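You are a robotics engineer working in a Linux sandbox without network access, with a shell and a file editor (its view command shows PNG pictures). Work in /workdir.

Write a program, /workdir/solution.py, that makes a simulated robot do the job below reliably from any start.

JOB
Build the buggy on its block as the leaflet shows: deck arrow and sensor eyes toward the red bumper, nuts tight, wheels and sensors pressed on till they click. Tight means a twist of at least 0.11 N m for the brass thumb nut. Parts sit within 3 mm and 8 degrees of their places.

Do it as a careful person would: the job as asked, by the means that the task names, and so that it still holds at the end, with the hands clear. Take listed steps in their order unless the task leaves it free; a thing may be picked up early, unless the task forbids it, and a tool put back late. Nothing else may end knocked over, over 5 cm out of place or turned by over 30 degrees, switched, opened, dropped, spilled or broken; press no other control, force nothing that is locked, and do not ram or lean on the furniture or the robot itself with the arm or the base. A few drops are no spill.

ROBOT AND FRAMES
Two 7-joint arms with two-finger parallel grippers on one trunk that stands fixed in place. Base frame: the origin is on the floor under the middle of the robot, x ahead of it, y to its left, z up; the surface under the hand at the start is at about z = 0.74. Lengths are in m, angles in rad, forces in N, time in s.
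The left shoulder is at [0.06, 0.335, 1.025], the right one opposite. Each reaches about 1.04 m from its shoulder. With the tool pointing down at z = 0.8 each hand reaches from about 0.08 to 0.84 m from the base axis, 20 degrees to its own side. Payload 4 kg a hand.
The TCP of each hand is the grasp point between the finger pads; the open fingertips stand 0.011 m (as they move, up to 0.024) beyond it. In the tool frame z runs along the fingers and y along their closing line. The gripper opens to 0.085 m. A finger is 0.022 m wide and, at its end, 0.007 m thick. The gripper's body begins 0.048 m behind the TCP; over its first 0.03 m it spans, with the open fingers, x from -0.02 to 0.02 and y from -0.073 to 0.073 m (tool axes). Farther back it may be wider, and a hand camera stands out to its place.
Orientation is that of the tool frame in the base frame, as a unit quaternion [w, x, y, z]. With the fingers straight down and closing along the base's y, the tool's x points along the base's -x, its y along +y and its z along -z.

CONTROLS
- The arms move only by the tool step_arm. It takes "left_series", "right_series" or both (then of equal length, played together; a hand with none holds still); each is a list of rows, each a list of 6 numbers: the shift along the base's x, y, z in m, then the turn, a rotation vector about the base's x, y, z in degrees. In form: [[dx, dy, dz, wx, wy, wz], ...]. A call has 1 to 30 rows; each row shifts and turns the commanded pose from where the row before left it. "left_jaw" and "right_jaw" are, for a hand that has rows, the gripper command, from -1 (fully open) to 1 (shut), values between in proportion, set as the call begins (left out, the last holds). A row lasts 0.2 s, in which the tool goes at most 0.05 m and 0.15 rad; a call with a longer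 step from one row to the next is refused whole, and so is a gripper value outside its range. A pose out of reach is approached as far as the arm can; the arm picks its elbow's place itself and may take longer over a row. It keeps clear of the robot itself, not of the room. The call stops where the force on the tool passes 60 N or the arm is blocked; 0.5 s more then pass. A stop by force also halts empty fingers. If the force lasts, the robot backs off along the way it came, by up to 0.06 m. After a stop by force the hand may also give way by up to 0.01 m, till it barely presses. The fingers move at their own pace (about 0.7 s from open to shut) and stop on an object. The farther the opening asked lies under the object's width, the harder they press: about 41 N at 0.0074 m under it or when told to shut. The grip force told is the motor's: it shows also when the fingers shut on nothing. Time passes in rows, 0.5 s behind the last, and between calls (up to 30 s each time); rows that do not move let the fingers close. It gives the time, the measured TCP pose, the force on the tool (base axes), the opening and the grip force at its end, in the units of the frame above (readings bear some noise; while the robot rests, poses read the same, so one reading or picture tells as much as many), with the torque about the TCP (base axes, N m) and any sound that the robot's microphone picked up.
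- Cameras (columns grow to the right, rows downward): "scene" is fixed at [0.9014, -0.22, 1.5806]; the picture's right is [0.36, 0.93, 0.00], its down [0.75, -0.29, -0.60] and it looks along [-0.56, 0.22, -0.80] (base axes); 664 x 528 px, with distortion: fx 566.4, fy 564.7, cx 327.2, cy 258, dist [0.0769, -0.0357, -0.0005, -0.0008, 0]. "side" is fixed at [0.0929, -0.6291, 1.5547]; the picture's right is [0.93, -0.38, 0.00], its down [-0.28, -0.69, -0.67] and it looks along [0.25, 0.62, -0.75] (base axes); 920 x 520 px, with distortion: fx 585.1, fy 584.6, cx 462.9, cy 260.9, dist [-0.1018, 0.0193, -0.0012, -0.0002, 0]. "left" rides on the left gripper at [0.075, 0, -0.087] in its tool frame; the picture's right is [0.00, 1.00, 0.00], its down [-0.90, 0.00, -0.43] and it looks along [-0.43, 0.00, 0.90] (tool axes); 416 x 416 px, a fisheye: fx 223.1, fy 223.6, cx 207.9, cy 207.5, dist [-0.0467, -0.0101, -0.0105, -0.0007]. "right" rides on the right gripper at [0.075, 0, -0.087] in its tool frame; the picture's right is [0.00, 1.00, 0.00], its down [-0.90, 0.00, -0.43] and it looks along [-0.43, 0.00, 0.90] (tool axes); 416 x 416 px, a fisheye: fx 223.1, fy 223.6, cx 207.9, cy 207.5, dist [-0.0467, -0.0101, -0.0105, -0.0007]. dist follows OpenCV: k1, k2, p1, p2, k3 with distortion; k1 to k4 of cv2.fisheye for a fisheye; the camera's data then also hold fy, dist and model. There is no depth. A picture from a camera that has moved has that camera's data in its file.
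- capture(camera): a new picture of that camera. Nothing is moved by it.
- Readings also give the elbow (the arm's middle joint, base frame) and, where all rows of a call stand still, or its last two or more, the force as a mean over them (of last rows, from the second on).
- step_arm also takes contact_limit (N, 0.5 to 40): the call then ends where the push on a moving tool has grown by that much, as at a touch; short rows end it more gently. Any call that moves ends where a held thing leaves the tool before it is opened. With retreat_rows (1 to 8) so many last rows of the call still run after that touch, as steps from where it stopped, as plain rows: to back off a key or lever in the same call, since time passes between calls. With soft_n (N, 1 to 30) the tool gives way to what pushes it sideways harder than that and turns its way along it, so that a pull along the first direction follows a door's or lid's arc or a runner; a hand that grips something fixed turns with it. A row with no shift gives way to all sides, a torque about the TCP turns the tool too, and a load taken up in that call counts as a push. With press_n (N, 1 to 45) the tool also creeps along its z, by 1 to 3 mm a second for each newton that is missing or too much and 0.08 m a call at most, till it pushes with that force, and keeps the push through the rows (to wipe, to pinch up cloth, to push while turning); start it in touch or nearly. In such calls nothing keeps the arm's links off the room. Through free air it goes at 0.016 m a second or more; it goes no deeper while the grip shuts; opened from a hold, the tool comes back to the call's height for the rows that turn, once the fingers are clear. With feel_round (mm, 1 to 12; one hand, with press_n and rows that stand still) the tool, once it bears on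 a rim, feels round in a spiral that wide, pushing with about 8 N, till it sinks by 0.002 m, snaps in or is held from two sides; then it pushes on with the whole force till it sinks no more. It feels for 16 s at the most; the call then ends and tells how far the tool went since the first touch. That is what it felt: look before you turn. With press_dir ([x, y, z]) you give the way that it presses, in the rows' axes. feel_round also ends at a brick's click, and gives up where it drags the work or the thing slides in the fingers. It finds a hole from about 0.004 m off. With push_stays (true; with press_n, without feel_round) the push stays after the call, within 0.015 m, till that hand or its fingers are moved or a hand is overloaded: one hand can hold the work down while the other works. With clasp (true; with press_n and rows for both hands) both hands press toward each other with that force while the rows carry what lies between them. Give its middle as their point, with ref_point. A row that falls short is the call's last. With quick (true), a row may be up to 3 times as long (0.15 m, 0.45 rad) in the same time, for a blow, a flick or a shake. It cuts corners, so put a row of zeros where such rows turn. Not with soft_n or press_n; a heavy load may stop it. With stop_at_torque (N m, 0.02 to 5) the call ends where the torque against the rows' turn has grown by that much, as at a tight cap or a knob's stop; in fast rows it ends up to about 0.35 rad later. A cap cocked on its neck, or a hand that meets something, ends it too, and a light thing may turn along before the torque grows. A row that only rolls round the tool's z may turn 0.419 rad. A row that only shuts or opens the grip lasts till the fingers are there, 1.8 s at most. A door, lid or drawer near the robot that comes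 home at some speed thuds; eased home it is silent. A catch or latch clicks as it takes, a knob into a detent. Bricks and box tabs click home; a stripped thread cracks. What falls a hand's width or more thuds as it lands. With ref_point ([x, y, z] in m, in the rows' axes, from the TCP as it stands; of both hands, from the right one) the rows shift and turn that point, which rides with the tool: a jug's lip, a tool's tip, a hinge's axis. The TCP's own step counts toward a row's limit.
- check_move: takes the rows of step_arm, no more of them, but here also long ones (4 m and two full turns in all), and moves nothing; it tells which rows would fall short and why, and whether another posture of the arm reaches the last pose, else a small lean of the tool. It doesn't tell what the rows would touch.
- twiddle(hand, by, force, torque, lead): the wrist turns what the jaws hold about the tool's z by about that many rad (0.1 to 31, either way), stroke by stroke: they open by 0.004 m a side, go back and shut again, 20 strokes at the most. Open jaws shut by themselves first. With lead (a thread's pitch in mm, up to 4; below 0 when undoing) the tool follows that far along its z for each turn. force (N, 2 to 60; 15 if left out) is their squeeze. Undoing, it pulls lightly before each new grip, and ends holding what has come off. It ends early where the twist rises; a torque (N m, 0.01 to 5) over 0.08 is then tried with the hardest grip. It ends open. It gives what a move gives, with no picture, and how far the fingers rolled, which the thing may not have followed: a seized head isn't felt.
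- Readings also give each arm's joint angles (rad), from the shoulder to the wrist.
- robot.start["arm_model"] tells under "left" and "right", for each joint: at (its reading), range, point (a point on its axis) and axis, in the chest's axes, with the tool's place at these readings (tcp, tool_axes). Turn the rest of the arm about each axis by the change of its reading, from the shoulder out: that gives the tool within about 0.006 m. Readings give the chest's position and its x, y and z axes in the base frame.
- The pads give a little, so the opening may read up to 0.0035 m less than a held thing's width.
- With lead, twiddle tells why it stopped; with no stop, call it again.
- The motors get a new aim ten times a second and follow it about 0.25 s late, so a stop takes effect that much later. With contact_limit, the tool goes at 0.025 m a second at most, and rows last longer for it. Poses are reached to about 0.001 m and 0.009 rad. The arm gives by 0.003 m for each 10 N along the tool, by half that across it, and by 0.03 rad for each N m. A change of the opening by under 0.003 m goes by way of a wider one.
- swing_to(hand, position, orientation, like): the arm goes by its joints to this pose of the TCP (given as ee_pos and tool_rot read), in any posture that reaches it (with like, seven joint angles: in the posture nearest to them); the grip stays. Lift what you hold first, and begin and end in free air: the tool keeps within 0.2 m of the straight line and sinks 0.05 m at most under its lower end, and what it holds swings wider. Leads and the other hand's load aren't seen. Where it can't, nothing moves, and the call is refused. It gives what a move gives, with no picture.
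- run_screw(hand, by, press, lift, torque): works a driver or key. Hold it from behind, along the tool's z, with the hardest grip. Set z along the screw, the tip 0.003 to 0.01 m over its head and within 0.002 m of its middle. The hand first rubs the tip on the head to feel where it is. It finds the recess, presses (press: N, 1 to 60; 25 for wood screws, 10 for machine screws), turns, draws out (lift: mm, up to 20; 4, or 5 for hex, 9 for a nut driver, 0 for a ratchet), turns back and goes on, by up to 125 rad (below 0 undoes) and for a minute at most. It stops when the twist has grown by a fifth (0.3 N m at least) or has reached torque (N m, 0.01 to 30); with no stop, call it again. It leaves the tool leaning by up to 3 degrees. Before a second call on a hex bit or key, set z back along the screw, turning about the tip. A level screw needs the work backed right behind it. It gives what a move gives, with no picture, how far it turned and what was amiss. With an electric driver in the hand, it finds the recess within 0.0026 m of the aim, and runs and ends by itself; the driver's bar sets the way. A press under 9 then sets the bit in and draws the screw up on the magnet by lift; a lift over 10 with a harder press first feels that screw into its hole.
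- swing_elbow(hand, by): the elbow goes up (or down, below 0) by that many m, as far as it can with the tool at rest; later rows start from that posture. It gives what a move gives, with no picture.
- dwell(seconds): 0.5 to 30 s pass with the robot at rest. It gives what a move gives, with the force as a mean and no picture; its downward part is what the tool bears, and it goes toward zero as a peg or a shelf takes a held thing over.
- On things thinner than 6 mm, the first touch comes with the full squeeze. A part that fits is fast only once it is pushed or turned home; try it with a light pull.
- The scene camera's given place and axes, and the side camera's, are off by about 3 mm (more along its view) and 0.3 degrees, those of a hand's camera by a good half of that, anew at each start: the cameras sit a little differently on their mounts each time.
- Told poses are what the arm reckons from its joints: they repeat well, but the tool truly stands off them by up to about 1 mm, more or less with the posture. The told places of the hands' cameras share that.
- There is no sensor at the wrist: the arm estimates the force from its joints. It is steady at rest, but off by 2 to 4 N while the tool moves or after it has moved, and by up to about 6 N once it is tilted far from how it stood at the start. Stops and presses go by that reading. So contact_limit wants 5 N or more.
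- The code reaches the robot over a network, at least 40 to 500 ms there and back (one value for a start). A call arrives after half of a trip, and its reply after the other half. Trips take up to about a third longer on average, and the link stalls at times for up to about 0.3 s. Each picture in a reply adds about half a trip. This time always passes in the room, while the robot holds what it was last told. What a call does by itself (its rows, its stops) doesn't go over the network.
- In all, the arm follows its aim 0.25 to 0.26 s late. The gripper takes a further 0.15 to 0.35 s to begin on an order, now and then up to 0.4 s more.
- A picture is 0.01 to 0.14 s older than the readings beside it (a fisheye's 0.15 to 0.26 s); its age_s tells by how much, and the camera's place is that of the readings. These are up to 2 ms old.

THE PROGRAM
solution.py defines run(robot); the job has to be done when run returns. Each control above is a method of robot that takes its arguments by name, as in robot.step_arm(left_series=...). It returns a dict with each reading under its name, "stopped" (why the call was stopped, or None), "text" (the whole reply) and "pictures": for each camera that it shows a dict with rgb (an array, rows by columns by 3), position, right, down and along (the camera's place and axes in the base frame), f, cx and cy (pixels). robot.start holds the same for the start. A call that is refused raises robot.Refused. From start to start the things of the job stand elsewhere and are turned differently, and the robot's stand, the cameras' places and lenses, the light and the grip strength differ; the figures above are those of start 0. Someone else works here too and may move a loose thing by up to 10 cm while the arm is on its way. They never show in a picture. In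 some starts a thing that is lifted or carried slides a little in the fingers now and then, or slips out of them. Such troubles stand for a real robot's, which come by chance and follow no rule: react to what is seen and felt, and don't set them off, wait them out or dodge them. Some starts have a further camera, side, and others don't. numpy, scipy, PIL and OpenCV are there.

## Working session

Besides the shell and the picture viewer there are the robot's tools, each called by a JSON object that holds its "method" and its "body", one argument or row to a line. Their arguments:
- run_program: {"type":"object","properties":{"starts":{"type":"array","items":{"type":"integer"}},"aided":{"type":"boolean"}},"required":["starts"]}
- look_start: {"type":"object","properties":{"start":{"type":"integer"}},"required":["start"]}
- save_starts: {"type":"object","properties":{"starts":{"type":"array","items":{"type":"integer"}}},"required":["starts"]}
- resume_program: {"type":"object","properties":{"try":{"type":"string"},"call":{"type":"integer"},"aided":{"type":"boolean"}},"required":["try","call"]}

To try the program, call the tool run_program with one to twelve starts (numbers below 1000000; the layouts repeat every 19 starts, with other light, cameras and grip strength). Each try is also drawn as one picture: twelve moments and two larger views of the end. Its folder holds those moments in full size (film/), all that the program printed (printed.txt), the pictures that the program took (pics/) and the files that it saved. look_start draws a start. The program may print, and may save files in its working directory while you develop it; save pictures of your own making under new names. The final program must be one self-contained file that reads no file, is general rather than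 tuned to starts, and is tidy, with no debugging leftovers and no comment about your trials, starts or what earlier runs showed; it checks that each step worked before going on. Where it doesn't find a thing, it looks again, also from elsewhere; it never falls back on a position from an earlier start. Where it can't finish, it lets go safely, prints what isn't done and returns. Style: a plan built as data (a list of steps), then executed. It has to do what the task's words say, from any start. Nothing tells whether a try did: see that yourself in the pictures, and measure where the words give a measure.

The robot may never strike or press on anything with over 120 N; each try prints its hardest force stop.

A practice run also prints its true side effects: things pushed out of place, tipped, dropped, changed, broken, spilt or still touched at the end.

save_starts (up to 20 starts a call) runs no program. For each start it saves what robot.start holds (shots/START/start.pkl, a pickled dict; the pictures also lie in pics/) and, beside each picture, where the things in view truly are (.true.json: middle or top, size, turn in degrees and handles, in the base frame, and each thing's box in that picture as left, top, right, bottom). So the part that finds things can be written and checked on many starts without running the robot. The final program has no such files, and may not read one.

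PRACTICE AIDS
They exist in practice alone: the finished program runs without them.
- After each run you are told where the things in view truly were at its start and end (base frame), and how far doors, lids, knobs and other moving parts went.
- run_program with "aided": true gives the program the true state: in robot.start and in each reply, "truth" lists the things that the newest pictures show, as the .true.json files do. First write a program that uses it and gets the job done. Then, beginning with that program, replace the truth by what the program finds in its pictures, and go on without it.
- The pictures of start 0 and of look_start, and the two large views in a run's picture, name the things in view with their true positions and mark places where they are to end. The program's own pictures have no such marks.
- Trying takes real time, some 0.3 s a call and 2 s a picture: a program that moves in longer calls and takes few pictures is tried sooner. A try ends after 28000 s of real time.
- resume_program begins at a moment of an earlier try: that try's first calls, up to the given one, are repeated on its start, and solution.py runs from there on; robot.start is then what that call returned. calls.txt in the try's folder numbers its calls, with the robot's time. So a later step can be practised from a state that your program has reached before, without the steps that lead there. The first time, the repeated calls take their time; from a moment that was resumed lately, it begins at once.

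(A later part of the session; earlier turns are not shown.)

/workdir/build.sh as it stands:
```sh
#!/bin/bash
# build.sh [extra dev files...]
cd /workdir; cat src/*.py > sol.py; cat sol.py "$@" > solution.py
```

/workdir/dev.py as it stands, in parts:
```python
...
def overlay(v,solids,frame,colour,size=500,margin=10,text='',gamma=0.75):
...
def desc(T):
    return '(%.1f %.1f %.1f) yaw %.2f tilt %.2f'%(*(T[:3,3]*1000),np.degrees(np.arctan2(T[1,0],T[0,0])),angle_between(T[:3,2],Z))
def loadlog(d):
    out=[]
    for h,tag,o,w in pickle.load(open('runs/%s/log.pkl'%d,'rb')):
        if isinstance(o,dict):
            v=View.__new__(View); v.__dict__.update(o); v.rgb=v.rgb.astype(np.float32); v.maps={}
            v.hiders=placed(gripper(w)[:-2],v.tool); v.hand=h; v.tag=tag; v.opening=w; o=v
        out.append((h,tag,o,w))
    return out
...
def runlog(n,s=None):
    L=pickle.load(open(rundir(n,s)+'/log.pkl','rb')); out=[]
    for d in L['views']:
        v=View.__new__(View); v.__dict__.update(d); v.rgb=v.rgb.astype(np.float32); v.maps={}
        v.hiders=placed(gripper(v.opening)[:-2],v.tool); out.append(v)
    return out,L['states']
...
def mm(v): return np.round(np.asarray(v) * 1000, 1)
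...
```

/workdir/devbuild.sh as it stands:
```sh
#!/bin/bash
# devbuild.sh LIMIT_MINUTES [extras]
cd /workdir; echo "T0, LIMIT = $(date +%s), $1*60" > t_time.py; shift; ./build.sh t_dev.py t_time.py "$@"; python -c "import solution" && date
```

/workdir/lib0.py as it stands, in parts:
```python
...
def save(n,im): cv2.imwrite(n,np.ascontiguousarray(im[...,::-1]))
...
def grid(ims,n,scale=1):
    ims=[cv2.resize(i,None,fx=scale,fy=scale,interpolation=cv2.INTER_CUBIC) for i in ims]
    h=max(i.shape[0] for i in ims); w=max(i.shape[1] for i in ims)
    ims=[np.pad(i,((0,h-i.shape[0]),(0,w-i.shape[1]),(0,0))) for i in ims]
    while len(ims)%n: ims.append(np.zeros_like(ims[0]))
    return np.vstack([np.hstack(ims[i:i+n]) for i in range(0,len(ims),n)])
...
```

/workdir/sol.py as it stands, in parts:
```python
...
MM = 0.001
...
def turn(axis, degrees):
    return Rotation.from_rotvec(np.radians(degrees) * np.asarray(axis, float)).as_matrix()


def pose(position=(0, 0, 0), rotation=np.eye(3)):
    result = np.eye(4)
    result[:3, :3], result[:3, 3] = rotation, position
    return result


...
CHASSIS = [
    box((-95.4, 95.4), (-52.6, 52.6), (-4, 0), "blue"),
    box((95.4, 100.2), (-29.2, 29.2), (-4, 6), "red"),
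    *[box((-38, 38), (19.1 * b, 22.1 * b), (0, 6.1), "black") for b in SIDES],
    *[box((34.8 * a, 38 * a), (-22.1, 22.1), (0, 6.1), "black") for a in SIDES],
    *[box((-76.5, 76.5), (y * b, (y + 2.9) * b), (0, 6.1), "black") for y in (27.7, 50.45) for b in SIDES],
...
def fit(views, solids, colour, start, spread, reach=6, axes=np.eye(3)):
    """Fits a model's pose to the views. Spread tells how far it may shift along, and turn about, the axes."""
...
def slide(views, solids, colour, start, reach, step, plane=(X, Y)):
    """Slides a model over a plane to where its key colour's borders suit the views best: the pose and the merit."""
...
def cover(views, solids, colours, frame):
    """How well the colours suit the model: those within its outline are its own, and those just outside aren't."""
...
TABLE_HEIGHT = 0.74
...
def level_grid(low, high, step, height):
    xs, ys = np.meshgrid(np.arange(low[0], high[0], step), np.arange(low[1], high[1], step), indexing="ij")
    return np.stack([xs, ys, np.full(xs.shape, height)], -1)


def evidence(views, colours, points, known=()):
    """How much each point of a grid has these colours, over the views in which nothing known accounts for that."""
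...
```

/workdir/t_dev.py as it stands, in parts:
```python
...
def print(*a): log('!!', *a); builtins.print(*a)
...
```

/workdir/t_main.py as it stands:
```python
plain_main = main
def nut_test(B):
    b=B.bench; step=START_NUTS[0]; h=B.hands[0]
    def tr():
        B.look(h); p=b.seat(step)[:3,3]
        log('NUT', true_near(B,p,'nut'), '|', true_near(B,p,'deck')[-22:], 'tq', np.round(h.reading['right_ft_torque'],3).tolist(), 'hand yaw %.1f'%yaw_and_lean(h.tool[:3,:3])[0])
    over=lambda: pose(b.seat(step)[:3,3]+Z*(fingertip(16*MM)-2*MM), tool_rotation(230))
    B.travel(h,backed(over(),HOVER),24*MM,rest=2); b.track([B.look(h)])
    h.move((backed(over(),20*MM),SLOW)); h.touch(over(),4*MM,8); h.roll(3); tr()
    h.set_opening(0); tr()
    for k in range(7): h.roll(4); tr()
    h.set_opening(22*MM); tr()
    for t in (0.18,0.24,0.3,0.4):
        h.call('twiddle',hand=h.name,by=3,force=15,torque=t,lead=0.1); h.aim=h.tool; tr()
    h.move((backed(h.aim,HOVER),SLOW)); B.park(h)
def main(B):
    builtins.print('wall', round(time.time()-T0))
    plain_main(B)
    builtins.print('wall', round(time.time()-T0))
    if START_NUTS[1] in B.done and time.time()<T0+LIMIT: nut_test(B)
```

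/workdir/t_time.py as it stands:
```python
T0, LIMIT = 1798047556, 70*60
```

{"method": "run_program", "body": {
  "starts": [0,1,2,4,5,7,13,14],
  "aided": true
}}

```text
start 0: the program ran to its end; ended at 1794 s after 716 calls; force stops 0; side effects: none; picture: runs/014_start0/film.png
truly, at the start (base frame, m): purple drive battery middle [0.343, 0.095, 0.757], turned -138.0 degrees; yellow gear motor middle [0.361, 0.209, 0.759], turned 90.0 degrees; white deck spacer middle [0.279, -0.005, 0.759], turned 147.0 degrees; yellow gear motor middle [0.429, 0.209, 0.759], turned 90.0 degrees; white deck spacer middle [0.231, -0.103, 0.759], turned 84.0 degrees; yellow gear motor middle [0.361, 0.315, 0.759], turned -90.0 degrees; white deck spacer middle [0.508, -0.073, 0.759], turned 5.0 degrees; yellow gear motor middle [0.429, 0.315, 0.759], turned -90.0 degrees; white deck spacer middle [0.402, 0.155, 0.759], turned -139.0 degrees; orange buggy deck middle [0.39, -0.202, 0.776], turned -90.0 degrees; white-rimmed road wheel middle [0.512, 0.216, 0.778], turned -90.0 degrees; white-rimmed road wheel middle [0.512, 0.311, 0.778], turned -90.0 degrees; white-rimmed road wheel middle [0.512, -0.154, 0.778], turned -90.0 degrees; white-rimmed road wheel middle [0.512, -0.249, 0.778], turned -90.0 degrees; brass thumb nut middle [0.597, -0.124, 0.745], turned 77.0 degrees; brass thumb nut middle [0.244, -0.305, 0.753], turned 5.0 degrees
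truly, at the end (base frame, m): purple drive battery middle [0.549, 0.016, 0.772], turned -154.0 degrees; yellow gear motor middle [0.493, 0.041, 0.783], turned 26.0 degrees; white deck spacer middle [0.457, 0.011, 0.79], turned 96.0 degrees; yellow gear motor middle [0.534, -0.043, 0.776], turned 26.0 degrees; white deck spacer middle [0.61, 0.086, 0.763], turned 4.0 degrees; white deck spacer middle [0.488, -0.053, 0.785], turned -102.0 degrees; yellow gear motor middle [0.605, -0.009, 0.763], turned -154.0 degrees; white deck spacer middle [0.64, 0.021, 0.757], turned 112.0 degrees; orange buggy deck middle [0.553, 0.016, 0.799], turned -154.0 degrees; white-rimmed road wheel middle [0.498, 0.218, 0.763], turned 114.0 degrees; white-rimmed road wheel middle [0.512, 0.311, 0.778], turned -90.0 degrees; white-rimmed road wheel middle [0.523, -0.071, 0.779], turned 26.0 degrees; white-rimmed road wheel middle [0.474, -0.154, 0.76], turned 97.0 degrees; brass thumb nut middle [0.491, -0.053, 0.804], turned -42.0 degrees; brass thumb nut middle [0.613, 0.086, 0.782], turned -55.0 degrees; brass thumb nut middle [0.644, 0.021, 0.776], turned 31.0 degrees
wall 42
finding the kit: the chassis is nowhere to be seen
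rear right nut: the left arm can't get there
front right wheel: the wheel has its hub on the other side
front right wheel: the buggy isn't where it was
front right wheel: the wheel slipped out of the fingers
front right wheel: the wheel has its hub on the other side
front right wheel: the wheel has its hub on the other side
front right wheel: the wheel isn't where it was
front right wheel: the wheel has its hub on the other side
front right wheel: the wheel isn't where it was
Not done: front right wheel, rear left wheel, rear right wheel, setting the buggy straight on its block, sonar, scanner, last check
wall 3587
calls 716 t 1794 cpu 124

start 1: the program ran to its end; ended at 316 s after 130 calls; force stops 0; side effects: none; picture: runs/014_start1/film.png
truly, at the start (base frame, m): purple drive battery middle [0.343, 0.265, 0.757], turned 12.0 degrees; yellow gear motor middle [0.461, 0.159, 0.759], turned 90.0 degrees; white deck spacer middle [0.702, 0.095, 0.751], turned -22.0 degrees; yellow gear motor middle [0.528, 0.159, 0.759], turned 90.0 degrees; white deck spacer middle [0.536, 0.348, 0.751], turned 76.0 degrees; yellow gear motor middle [0.461, 0.264, 0.759], turned -90.0 degrees; white deck spacer middle [0.651, 0.079, 0.759], turned -32.0 degrees; yellow gear motor middle [0.528, 0.264, 0.759], turned -90.0 degrees; white deck spacer middle [0.312, 0.008, 0.751], turned -28.0 degrees; orange buggy deck middle [0.49, -0.252, 0.776], turned -90.0 degrees; white-rimmed road wheel middle [0.611, 0.166, 0.778], turned -90.0 degrees; white-rimmed road wheel middle [0.611, 0.261, 0.778], turned -90.0 degrees; white-rimmed road wheel middle [0.611, -0.204, 0.778], turned -90.0 degrees; white-rimmed road wheel middle [0.611, -0.299, 0.778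], turned -90.0 degrees; brass thumb nut middle [0.349, 0.186, 0.753], turned 153.0 degrees; brass thumb nut middle [0.447, -0.029, 0.753], turned -84.0 degrees
truly, at the end (base frame, m): purple drive battery middle [0.343, 0.265, 0.757], turned 12.0 degrees; yellow gear motor middle [0.461, 0.159, 0.759], turned 90.0 degrees; white deck spacer middle [0.702, 0.095, 0.751], turned -22.0 degrees; yellow gear motor middle [0.528, 0.159, 0.759], turned 90.0 degrees; white deck spacer middle [0.536, 0.348, 0.751], turned 76.0 degrees; yellow gear motor middle [0.461, 0.264, 0.759], turned -90.0 degrees; white deck spacer middle [0.651, 0.079, 0.759], turned -32.0 degrees; yellow gear motor middle [0.528, 0.264, 0.759], turned -90.0 degrees; white deck spacer middle [0.312, 0.008, 0.751], turned -28.0 degrees; orange buggy deck middle [0.49, -0.252, 0.776], turned -90.0 degrees; white-rimmed road wheel middle [0.611, 0.166, 0.778], turned -90.0 degrees; white-rimmed road wheel middle [0.611, 0.261, 0.778], turned -90.0 degrees; white-rimmed road wheel middle [0.611, -0.204, 0.778], turned -90.0 degrees; white-rimmed road wheel middle [0.611, -0.299, 0.778], turned -90.0 degrees; brass thumb nut middle [0.349, 0.186, 0.753], turned 153.0 degrees; brass thumb nut middle [0.447, -0.029, 0.753], turned -84.0 degrees
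wall 41
finding the kit: the chassis is nowhere to be seen
finding the kit: the chassis is nowhere to be seen
finding the kit: the chassis is nowhere to be seen
finding the kit: the chassis is nowhere to be seen
finding the kit: the chassis is nowhere to be seen
finding the kit: the chassis is nowhere to be seen
finding the kit: the chassis is nowhere to be seen
finding the kit: the chassis is nowhere to be seen
Not done: finding the kit, battery, front left motor, front right motor, rear left motor, rear right motor, front left spacer, front right spacer, rear left spacer, rear right spacer, check before the deck goes on, deck, front left nut, tightening the front left nut, front right nut, tightening the front right nut, rear left nut, tightening the rear left nut, rear right nut, tightening the rear right nut, setting the buggy straight for its wheels, front left wheel, front right wheel, rear left wheel, rear right wheel, setting the buggy straight on its block, sonar, scanner, last check
wall 529
calls 130 t 316 cpu 116

start 2: the program ran to its end; ended at 1852 s after 1100 calls; force stops 0; side effects: none; picture: runs/014_start2/film.png
truly, at the start (base frame, m): purple drive battery middle [0.364, 0.297, 0.754], turned -97.0 degrees; yellow gear motor middle [0.461, 0.109, 0.759], turned 90.0 degrees; white deck spacer middle [0.317, 0.163, 0.751], turned 91.0 degrees; yellow gear motor middle [0.529, 0.109, 0.759], turned 90.0 degrees; white deck spacer middle [0.311, -0.145, 0.751], turned -10.0 degrees; yellow gear motor middle [0.461, 0.215, 0.759], turned -90.0 degrees; white deck spacer middle [0.674, -0.253, 0.751], turned -85.0 degrees; yellow gear motor middle [0.529, 0.214, 0.759], turned -90.0 degrees; white deck spacer middle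 [0.305, -0.331, 0.751], turned -14.0 degrees; orange buggy deck middle [0.49, -0.302, 0.776], turned -90.0 degrees; white-rimmed road wheel middle [0.612, 0.116, 0.778], turned -90.0 degrees; white-rimmed road wheel middle [0.612, 0.211, 0.778], turned -90.0 degrees; white-rimmed road wheel middle [0.612, -0.254, 0.778], turned -90.0 degrees; white-rimmed road wheel middle [0.612, -0.349, 0.778], turned -90.0 degrees; brass thumb nut middle [0.461, -0.063, 0.753], turned -41.0 degrees; brass thumb nut middle [0.674, -0.101, 0.748], turned -70.0 degrees
truly, at the end (base frame, m): purple drive battery middle [0.534, -0.07, 0.784], turned 89.0 degrees; yellow gear motor middle [0.487, -0.11, 0.786], turned 90.0 degrees; white deck spacer middle [0.57, 0.016, 0.786], turned 151.0 degrees; yellow gear motor middle [0.582, -0.11, 0.786], turned 90.0 degrees; white deck spacer middle [0.499, -0.156, 0.786], turned 66.0 degrees; yellow gear motor middle [0.487, -0.03, 0.786], turned -90.0 degrees; white deck spacer middle [0.57, -0.155, 0.786], turned -38.0 degrees; yellow gear motor middle [0.581, -0.03, 0.786], turned -90.0 degrees; white deck spacer middle [0.305, -0.331, 0.751], turned -14.0 degrees; orange buggy deck middle [0.49, -0.302, 0.776], turned -90.0 degrees; white-rimmed road wheel middle [0.612, 0.116, 0.778], turned -90.0 degrees; white-rimmed road wheel middle [0.612, 0.211, 0.778], turned -90.0 degrees; white-rimmed road wheel middle [0.612, -0.254, 0.778], turned -90.0 degrees; white-rimmed road wheel middle [0.612, -0.349, 0.778], turned -90.0 degrees; brass thumb nut middle [0.461, -0.063, 0.753], turned -41.0 degrees; brass thumb nut middle [0.674, -0.101, 0.748], turned -70.0 degrees
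wall 78
finding the kit: the chassis is nowhere to be seen
finding the kit: the chassis is nowhere to be seen
finding the kit: the chassis is nowhere to be seen
rear right motor: the rear right motor doesn't go into its place
rear right spacer: no spacer is to be seen
rear right spacer: no spacer is to be seen
rear right spacer: no spacer is to be seen
rear right spacer: no spacer is to be seen
rear right spacer: no spacer is to be seen
rear right spacer: no spacer is to be seen
rear right spacer: no spacer is to be seen
rear right spacer: no spacer is to be seen
Not done: rear right spacer, check before the deck goes on, deck, front left nut, tightening the front left nut, front right nut, tightening the front right nut, rear left nut, tightening the rear left nut, rear right nut, tightening the rear right nut, setting the buggy straight for its wheels, front left wheel, front right wheel, rear left wheel, rear right wheel, setting the buggy straight on its block, sonar, scanner, last check
wall 2473
calls 1100 t 1852 cpu 235

start 4: the program ran to its end; ended at 358 s after 129 calls; force stops 0; side effects: none; picture: runs/014_start4/film.png
truly, at the start (base frame, m): purple drive battery middle [0.357, 0.275, 0.757], turned 103.0 degrees; yellow gear motor middle [0.461, 0.16, 0.759], turned 90.0 degrees; white deck spacer middle [0.297, 0.005, 0.751], turned -66.0 degrees; yellow gear motor middle [0.529, 0.16, 0.759], turned 90.0 degrees; white deck spacer middle [0.358, -0.031, 0.759], turned 93.0 degrees; yellow gear motor middle [0.461, 0.265, 0.759], turned -90.0 degrees; white deck spacer middle [0.337, -0.221, 0.759], turned 123.0 degrees; yellow gear motor middle [0.529, 0.265, 0.759], turned -90.0 degrees; white deck spacer middle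 [0.357, 0.108, 0.759], turned -3.0 degrees; orange buggy deck middle [0.49, -0.252, 0.776], turned -90.0 degrees; white-rimmed road wheel middle [0.612, 0.166, 0.778], turned -90.0 degrees; white-rimmed road wheel middle [0.612, 0.261, 0.778], turned -90.0 degrees; white-rimmed road wheel middle [0.612, -0.204, 0.778], turned -90.0 degrees; white-rimmed road wheel middle [0.612, -0.299, 0.778], turned -90.0 degrees; brass thumb nut middle [0.297, 0.179, 0.745], turned 65.0 degrees; brass thumb nut middle [0.567, 0.13, 0.753], turned 15.0 degrees
truly, at the end (base frame, m): purple drive battery middle [0.357, 0.275, 0.757], turned 103.0 degrees; yellow gear motor middle [0.461, 0.16, 0.759], turned 90.0 degrees; white deck spacer middle [0.297, 0.005, 0.751], turned -66.0 degrees; yellow gear motor middle [0.529, 0.16, 0.759], turned 90.0 degrees; white deck spacer middle [0.358, -0.031, 0.759], turned 93.0 degrees; yellow gear motor middle [0.461, 0.265, 0.759], turned -90.0 degrees; white deck spacer middle [0.337, -0.221, 0.759], turned 123.0 degrees; yellow gear motor middle [0.529, 0.265, 0.759], turned -90.0 degrees; white deck spacer middle [0.357, 0.108, 0.759], turned -3.0 degrees; orange buggy deck middle [0.49, -0.252, 0.776], turned -90.0 degrees; white-rimmed road wheel middle [0.612, 0.166, 0.778], turned -90.0 degrees; white-rimmed road wheel middle [0.612, 0.261, 0.778], turned -90.0 degrees; white-rimmed road wheel middle [0.612, -0.204, 0.778], turned -90.0 degrees; white-rimmed road wheel middle [0.612, -0.299, 0.778], turned -90.0 degrees; brass thumb nut middle [0.297, 0.179, 0.745], turned 65.0 degrees; brass thumb nut middle [0.567, 0.13, 0.753], turned 15.0 degrees
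wall 77
finding the kit: the chassis is nowhere to be seen
finding the kit: the chassis is nowhere to be seen
finding the kit: the chassis is nowhere to be seen
finding the kit: the chassis is nowhere to be seen
finding the kit: the chassis is nowhere to be seen
finding the kit: the chassis is nowhere to be seen
finding the kit: the chassis is nowhere to be seen
finding the kit: the chassis is nowhere to be seen
Not done: finding the kit, battery, front left motor, front right motor, rear left motor, rear right motor, front left spacer, front right spacer, rear left spacer, rear right spacer, check before the deck goes on, deck, front left nut, tightening the front left nut, front right nut, tightening the front right nut, rear left nut, tightening the rear left nut, rear right nut, tightening the rear right nut, setting the buggy straight for its wheels, front left wheel, front right wheel, rear left wheel, rear right wheel, setting the buggy straight on its block, sonar, scanner, last check
wall 589
calls 129 t 358 cpu 114

start 5: the program ran to its end; ended at 312 s after 129 calls; force stops 0; side effects: none; picture: runs/014_start5/film.png
truly, at the start (base frame, m): purple drive battery middle [0.41, 0.335, 0.749], turned -83.0 degrees; yellow gear motor middle [0.461, 0.11, 0.759], turned 90.0 degrees; white deck spacer middle [0.445, -0.007, 0.759], turned 6.0 degrees; yellow gear motor middle [0.528, 0.11, 0.759], turned 90.0 degrees; white deck spacer middle [0.313, -0.173, 0.746], turned 87.0 degrees; yellow gear motor middle [0.461, 0.215, 0.759], turned -90.0 degrees; white deck spacer middle [0.313, -0.025, 0.751], turned 60.0 degrees; yellow gear motor middle [0.528, 0.215, 0.759], turned -90.0 degrees; white deck spacer middle [0.42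, 0.096, 0.759], turned -165.0 degrees; orange buggy deck middle [0.49, -0.302, 0.776], turned -90.0 degrees; white-rimmed road wheel middle [0.611, 0.117, 0.778], turned -90.0 degrees; white-rimmed road wheel middle [0.611, 0.212, 0.778], turned -90.0 degrees; white-rimmed road wheel middle [0.612, -0.253, 0.778], turned -90.0 degrees; white-rimmed road wheel middle [0.612, -0.348, 0.778], turned -90.0 degrees; brass thumb nut middle [0.368, -0.242, 0.753], turned 65.0 degrees; brass thumb nut middle [0.362, -0.351, 0.753], turned 1.0 degrees
truly, at the end (base frame, m): purple drive battery middle [0.41, 0.335, 0.749], turned -83.0 degrees; yellow gear motor middle [0.461, 0.11, 0.759], turned 90.0 degrees; white deck spacer middle [0.445, -0.007, 0.759], turned 6.0 degrees; yellow gear motor middle [0.528, 0.11, 0.759], turned 90.0 degrees; white deck spacer middle [0.313, -0.173, 0.746], turned 87.0 degrees; yellow gear motor middle [0.461, 0.215, 0.759], turned -90.0 degrees; white deck spacer middle [0.313, -0.025, 0.751], turned 60.0 degrees; yellow gear motor middle [0.528, 0.215, 0.759], turned -90.0 degrees; white deck spacer middle [0.42, 0.096, 0.759], turned -165.0 degrees; orange buggy deck middle [0.49, -0.302, 0.776], turned -90.0 degrees; white-rimmed road wheel middle [0.611, 0.117, 0.778], turned -90.0 degrees; white-rimmed road wheel middle [0.611, 0.212, 0.778], turned -90.0 degrees; white-rimmed road wheel middle [0.612, -0.253, 0.778], turned -90.0 degrees; white-rimmed road wheel middle [0.612, -0.348, 0.778], turned -90.0 degrees; brass thumb nut middle [0.368, -0.242, 0.753], turned 65.0 degrees; brass thumb nut middle [0.362, -0.351, 0.753], turned 1.0 degrees
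wall 76
finding the kit: the chassis is nowhere to be seen
finding the kit: the chassis is nowhere to be seen
finding the kit: the chassis is nowhere to be seen
finding the kit: the chassis is nowhere to be seen
finding the kit: the chassis is nowhere to be seen
finding the kit: the chassis is nowhere to be seen
finding the kit: the chassis is nowhere to be seen
finding the kit: the chassis is nowhere to be seen
Not done: finding the kit, battery, front left motor, front right motor, rear left motor, rear right motor, front left spacer, front right spacer, rear left spacer, rear right spacer, check before the deck goes on, deck, front left nut, tightening the front left nut, front right nut, tightening the front right nut, rear left nut, tightening the rear left nut, rear right nut, tightening the rear right nut, setting the buggy straight for its wheels, front left wheel, front right wheel, rear left wheel, rear right wheel, setting the buggy straight on its block, sonar, scanner, last check
wall 560
calls 129 t 312 cpu 113

start 7: the program ran to its end; ended at 1882 s after 1009 calls; force stops 0; side effects: wj wheel1 is still touched; picture: runs/014_start7/film.png
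truly, at the start (base frame, m): purple drive battery middle [0.262, 0.21, 0.755], turned 83.0 degrees; yellow gear motor middle [0.412, 0.16, 0.759], turned 90.0 degrees; white deck spacer middle [0.289, -0.1, 0.759], turned 56.0 degrees; yellow gear motor middle [0.479, 0.16, 0.759], turned 90.0 degrees; white deck spacer middle [0.398, 0.09, 0.759], turned 65.0 degrees; yellow gear motor middle [0.412, 0.265, 0.759], turned -90.0 degrees; white deck spacer middle [0.395, 0.319, 0.759], turned 64.0 degrees; yellow gear motor middle [0.479, 0.265, 0.759], turned -90.0 degrees; white deck spacer middle [0.395, -0.064, 0.759], turned 17.0 degrees; orange buggy deck middle [0.44, -0.252, 0.776], turned -90.0 degrees; white-rimmed road wheel middle [0.562, 0.166, 0.778], turned -90.0 degrees; white-rimmed road wheel middle [0.562, 0.261, 0.778], turned -90.0 degrees; white-rimmed road wheel middle [0.562, -0.204, 0.778], turned -90.0 degrees; white-rimmed road wheel middle [0.562, -0.299, 0.778], turned -90.0 degrees; brass thumb nut middle [0.247, -0.147, 0.745], turned 31.0 degrees; brass thumb nut middle [0.596, -0.036, 0.753], turned -22.0 degrees
truly, at the end (base frame, m): purple drive battery middle [0.504, -0.009, 0.784], turned -96.0 degrees; yellow gear motor middle [0.451, -0.043, 0.786], turned 85.0 degrees; white deck spacer middle [0.459, -0.091, 0.786], turned 16.0 degrees; yellow gear motor middle [0.547, -0.053, 0.786], turned 84.0 degrees; white deck spacer middle [0.548, 0.073, 0.786], turned 17.0 degrees; yellow gear motor middle [0.46, 0.036, 0.786], turned -96.0 degrees; white deck spacer middle [0.477, 0.081, 0.786], turned -29.0 degrees; yellow gear motor middle [0.555, 0.026, 0.786], turned -96.0 degrees; white deck spacer middle [0.53, -0.098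, 0.786], turned 54.0 degrees; orange buggy deck middle [0.503, -0.009, 0.812], turned -96.0 degrees; white-rimmed road wheel middle [0.429, -0.063, 0.786], turned -96.0 degrees; white-rimmed road wheel middle [0.56, 0.261, 0.798], turned -90.0 degrees; white-rimmed road wheel middle [0.564, -0.077, 0.786], turned 84.0 degrees; white-rimmed road wheel middle [0.559, -0.301, 0.778], turned -90.0 degrees; brass thumb nut middle [0.476, 0.081, 0.806], turned 36.0 degrees; brass thumb nut middle [0.459, -0.09, 0.806], turned -34.0 degrees
wall 77
battery: the right arm can't get there
battery: the battery doesn't go into its place
battery: the battery slipped out of the fingers
rear right motor: the rear right motor doesn't go into its place
front right wheel: the wheel has its hub on the other side
front right wheel: the wheel isn't where it was
front right wheel: the wheel has its hub on the other side
front right wheel: the buggy isn't where it was
front right wheel: the front right wheel doesn't go into its place
front right wheel: the buggy isn't where it was
front right wheel: the buggy isn't where it was
_series": self.rows([poses[i] for i in picks])})
  File "solution.py", line 1890, in f
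    if time.time() > T0 + LIMIT: raise KeyError('out of real time')
                                 ^^^^^^^^^^^^^^^^^^^^^^^^^^^^^^^^^^
KeyError: 'out of real time'

During handling of the above exception, another exception occurred:

Traceback (most recent call last):
  File "solution.py", line 1973, in run
    try: main(B)
         ~~~~^^^
  File "solution.py", line 1997, in main
    plain_main(B)
    ~~~~~~~~~~^^^
  File "solution.py", line 1967, in main
    B.stand_back(); print('Not done: ' + ', '.join(step.title for step in B.to_do) if B.to_do else 'The buggy is built.')
    ~~~~~~~~~~~~^^
  File "solution.py", line 1704, in stand_back
    self.set_down(hand, plan_set_down(self.bench, hand, self.origin))
    ~~~~~~~~~~~~~^^^^^^^^^^^^^^^^^^^^^^^^^^^^^^^^^^^^^^^^^^^^^^^^^^^^
  File "solution.py", line 1541, in set_down
    self.travel(hand, shifted(tool, 20 * MM * Z), rest=1)
    ~~~~~~~~~~~^^^^^^^^^^^^^^^^^^^^^^^^^^^^^^^^^^^^^^^^^^
  File "solution.py", line 1397, in travel
    if not hand.can_follow(*goals):
           ~~~~~~~~~~~~~~~^^^^^^^^
  File "solution.py", line 806, in can_follow
    reply = self.robot.check_move(**{self.name + "_series": self.rows([poses[i] for i in picks])})
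  File "solution.py", line 1890, in f
    if time.time() > T0 + LIMIT: raise KeyError('out of real time')
                                 ^^^^^^^^^^^^^^^^^^^^^^^^^^^^^^^^^^
KeyError: 'out of real time'

calls 1011 t 1882 cpu 148

start 13: the program ran to its end; ended at 337 s after 129 calls; force stops 0; side effects: none; picture: runs/014_start13/film.png
truly, at the start (base frame, m): purple drive battery middle [0.291, 0.235, 0.755], turned -83.0 degrees; yellow gear motor middle [0.411, 0.06, 0.759], turned 90.0 degrees; white deck spacer middle [0.297, -0.303, 0.759], turned -147.0 degrees; yellow gear motor middle [0.478, 0.06, 0.759], turned 90.0 degrees; white deck spacer middle [0.353, 0.216, 0.759], turned -89.0 degrees; yellow gear motor middle [0.411, 0.165, 0.759], turned -90.0 degrees; white deck spacer middle [0.349, -0.062, 0.759], turned -84.0 degrees; yellow gear motor middle [0.478, 0.165, 0.759], turned -90.0 degrees; white deck spacer middle [0.279, -0.184, 0.759], turned 143.0 degrees; orange buggy deck middle [0.44, -0.352, 0.776], turned -90.0 degrees; white-rimmed road wheel middle [0.561, 0.067, 0.778], turned -90.0 degrees; white-rimmed road wheel middle [0.561, 0.162, 0.778], turned -90.0 degrees; white-rimmed road wheel middle [0.562, -0.303, 0.778], turned -90.0 degrees; white-rimmed road wheel middle [0.562, -0.398, 0.778], turned -90.0 degrees; brass thumb nut middle [0.248, 0.168, 0.745], turned -46.0 degrees; brass thumb nut middle [0.262, -0.023, 0.745], turned 72.0 degrees
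truly, at the end (base frame, m): purple drive battery middle [0.291, 0.235, 0.755], turned -83.0 degrees; yellow gear motor middle [0.411, 0.06, 0.759], turned 90.0 degrees; white deck spacer middle [0.297, -0.303, 0.759], turned -147.0 degrees; yellow gear motor middle [0.478, 0.06, 0.759], turned 90.0 degrees; white deck spacer middle [0.353, 0.216, 0.759], turned -89.0 degrees; yellow gear motor middle [0.411, 0.165, 0.759], turned -90.0 degrees; white deck spacer middle [0.349, -0.062, 0.759], turned -84.0 degrees; yellow gear motor middle [0.478, 0.165, 0.759], turned -90.0 degrees; white deck spacer middle [0.279, -0.184, 0.759], turned 143.0 degrees; orange buggy deck middle [0.44, -0.352, 0.776], turned -90.0 degrees; white-rimmed road wheel middle [0.561, 0.067, 0.778], turned -90.0 degrees; white-rimmed road wheel middle [0.561, 0.162, 0.778], turned -90.0 degrees; white-rimmed road wheel middle [0.562, -0.303, 0.778], turned -90.0 degrees; white-rimmed road wheel middle [0.562, -0.398, 0.778], turned -90.0 degrees; brass thumb nut middle [0.248, 0.168, 0.745], turned -46.0 degrees; brass thumb nut middle [0.262, -0.023, 0.745], turned 72.0 degrees
wall 41
finding the kit: the chassis is nowhere to be seen
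finding the kit: the chassis is nowhere to be seen
finding the kit: the chassis is nowhere to be seen
finding the kit: the chassis is nowhere to be seen
finding the kit: the chassis is nowhere to be seen
finding the kit: the chassis is nowhere to be seen
finding the kit: the chassis is nowhere to be seen
finding the kit: the chassis is nowhere to be seen
Not done: finding the kit, battery, front left motor, front right motor, rear left motor, rear right motor, front left spacer, front right spacer, rear left spacer, rear right spacer, check before the deck goes on, deck, front left nut, tightening the front left nut, front right nut, tightening the front right nut, rear left nut, tightening the rear left nut, rear right nut, tightening the rear right nut, setting the buggy straight for its wheels, front left wheel, front right wheel, rear left wheel, rear right wheel, setting the buggy straight on its block, sonar, scanner, last check
wall 565
calls 129 t 337 cpu 110

start 14: the program ran to its end; ended at 346 s after 129 calls; force stops 0; side effects: none; picture: runs/014_start14/film.png
truly, at the start (base frame, m): purple drive battery middle [0.37, 0.184, 0.757], turned 61.0 degrees; yellow gear motor middle [0.461, 0.06, 0.759], turned 90.0 degrees; white deck spacer middle [0.643, -0.116, 0.759], turned -149.0 degrees; yellow gear motor middle [0.528, 0.06, 0.759], turned 90.0 degrees; white deck spacer middle [0.568, 0.03, 0.759], turned 128.0 degrees; yellow gear motor middle [0.461, 0.165, 0.759], turned -90.0 degrees; white deck spacer middle [0.375, -0.045, 0.759], turned 159.0 degrees; yellow gear motor middle [0.528, 0.165, 0.759], turned -90.0 degrees; white deck spacer middle [0.313, -0.304, 0.746], turned -90.0 degrees; orange buggy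 deck middle [0.49, -0.352, 0.776], turned -90.0 degrees; white-rimmed road wheel middle [0.611, 0.067, 0.778], turned -90.0 degrees; white-rimmed road wheel middle [0.611, 0.162, 0.778], turned -90.0 degrees; white-rimmed road wheel middle [0.612, -0.303, 0.778], turned -90.0 degrees; white-rimmed road wheel middle [0.612, -0.398, 0.778], turned -90.0 degrees; brass thumb nut middle [0.326, -0.409, 0.753], turned 105.0 degrees; brass thumb nut middle [0.316, -0.093, 0.748], turned 65.0 degrees
truly, at the end (base frame, m): purple drive battery middle [0.37, 0.184, 0.757], turned 61.0 degrees; yellow gear motor middle [0.461, 0.06, 0.759], turned 90.0 degrees; white deck spacer middle [0.643, -0.116, 0.759], turned -149.0 degrees; yellow gear motor middle [0.528, 0.06, 0.759], turned 90.0 degrees; white deck spacer middle [0.568, 0.03, 0.759], turned 128.0 degrees; yellow gear motor middle [0.461, 0.165, 0.759], turned -90.0 degrees; white deck spacer middle [0.375, -0.045, 0.759], turned 159.0 degrees; yellow gear motor middle [0.528, 0.165, 0.759], turned -90.0 degrees; white deck spacer middle [0.313, -0.304, 0.746], turned -90.0 degrees; orange buggy deck middle [0.49, -0.352, 0.776], turned -90.0 degrees; white-rimmed road wheel middle [0.611, 0.067, 0.778], turned -90.0 degrees; white-rimmed road wheel middle [0.611, 0.162, 0.778], turned -90.0 degrees; white-rimmed road wheel middle [0.612, -0.303, 0.778], turned -90.0 degrees; white-rimmed road wheel middle [0.612, -0.398, 0.778], turned -90.0 degrees; brass thumb nut middle [0.326, -0.409, 0.753], turned 105.0 degrees; brass thumb nut middle [0.316, -0.093, 0.748], turned 65.0 degrees
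wall 42
finding the kit: the chassis is nowhere to be seen
finding the kit: the chassis is nowhere to be seen
finding the kit: the chassis is nowhere to be seen
finding the kit: the chassis is nowhere to be seen
finding the kit: the chassis is nowhere to be seen
finding the kit: the chassis is nowhere to be seen
finding the kit: the chassis is nowhere to be seen
finding the kit: the chassis is nowhere to be seen
Not done: finding the kit, battery, front left motor, front right motor, rear left motor, rear right motor, front left spacer, front right spacer, rear left spacer, rear right spacer, check before the deck goes on, deck, front left nut, tightening the front left nut, front right nut, tightening the front right nut, rear left nut, tightening the rear left nut, rear right nut, tightening the rear right nut, setting the buggy straight for its wheels, front left wheel, front right wheel, rear left wheel, rear right wheel, setting the buggy straight on its block, sonar, scanner, last check
wall 564
calls 129 t 346 cpu 113
```

```bash
cd /workdir && cat > g1.py <<'E'
from dev import *
import time
ims=[]
for s in (0,1,2,4,5,7,13,14):
    vs,S=runlog(14,s); views=vs[:1]
    points = level_grid((0.15, -0.6), (0.85, 0.6), 5 * MM, TABLE_HEIGHT + 35 * MM)
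    blue = cv2.GaussianBlur(evidence(views, ("blue",), points), (0, 0), 7)
    point = points[np.unravel_index(blue.argmax(), blue.shape)]
    rough, m = max((slide(views, CHASSIS, "blue", pose(point, turn(Z, yaw)), 40, 3) for yaw in range(0, 180, 5)), key=lambda pair: pair[1])
    ends = [fit(views, CHASSIS, "blue", rough @ pose(rotation=turn(Z, yaw)), (5, 5, 0.05, 0.05, 0.05, 3), 4) for yaw in (0, 180)]
    print(s,mm(point),round(blue.max(),2),desc(rough),round(m,2),[(desc(e.frame),round(e.support,2),round(cover(views, CHASSIS[1:2], ("red",), e.frame),2),round(cover(views,CHASSIS,('blue','red'),e.frame),2)) for e in ends])
    ims.append(overlay(views[0],CHASSIS,ends[1].frame,'blue',300,15,s))
save('v/a.png',grid(ims,4))
E
python g1.py | sed 's/np.float64//g;s/np.float32//g'
```

```text
0 [435.  15. 775.] 0.48 (435.0 33.0 775.0) yaw 90.00 tilt 0.00 0.18 [('(436.2 30.7 775.0) yaw 89.95 tilt 0.01', (0.29), (0.0), (0.69)), ('(436.2 30.5 775.0) yaw -90.06 tilt 0.01', (0.29), (0.72), (0.78))]
1 [540. -30. 775.] 0.54 (564.0 -18.0 775.0) yaw 90.00 tilt 0.00 0.16 [('(565.0 -18.6 775.0) yaw 90.38 tilt 0.00', (0.06), (0.0), (0.33)), ('(565.0 -18.7 775.0) yaw -89.62 tilt 0.00', (0.06), (0.02), (0.34))]
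2 [535. -65. 775.] 0.53 (535.0 -71.0 775.0) yaw 90.00 tilt 0.00 0.17 [('(537.1 -70.3 775.0) yaw 89.87 tilt 0.00', (0.29), (0.0), (0.72)), ('(537.2 -70.3 775.0) yaw -90.12 tilt 0.01', (0.3), (0.28), (0.76))]
4 [535. -30. 775.] 0.53 (562.0 -18.0 775.0) yaw 90.00 tilt 0.00 0.18 [('(557.4 -18.2 775.0) yaw 89.94 tilt 0.00', (0.1), (0.0), (0.34)), ('(557.4 -18.2 775.0) yaw -90.06 tilt 0.00', (0.1), (0.2), (0.38))]
5 [535. -65. 775.] 0.54 (559.0 -71.0 775.0) yaw 90.00 tilt 0.00 0.18 [('(555.5 -69.9 775.0) yaw 90.31 tilt 0.00', (0.08), (0.0), (0.34)), ('(555.5 -70.0 775.0) yaw -89.66 tilt 0.00', (0.09), (0.14), (0.36))]
7 [490. -30. 775.] 0.51 (487.0 -18.0 775.0) yaw 90.00 tilt 0.00 0.25 [('(488.0 -18.4 775.0) yaw 89.95 tilt 0.00', (0.31), (0.0), (0.71)), ('(488.0 -18.5 775.0) yaw -90.05 tilt 0.00', (0.32), (0.47), (0.81))]
13 [ 485. -100.  775.] 0.51 (485.0 -118.0 775.0) yaw 90.00 tilt 0.00 0.21 [('(486.0 -117.9 775.0) yaw 90.03 tilt 0.01', (0.16), (0.0), (0.73)), ('(486.0 -118.0 775.0) yaw -89.96 tilt 0.01', (0.17), (0.27), (0.76))]
14 [ 535. -105.  775.] 0.53 (559.0 -120.0 775.0) yaw 90.00 tilt 0.00 0.18 [('(557.3 -120.5 775.0) yaw 90.05 tilt 0.00', (0.12), (0.0), (0.35)), ('(557.3 -120.5 775.0) yaw -89.96 tilt 0.00', (0.12), (0.18), (0.37))]
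```

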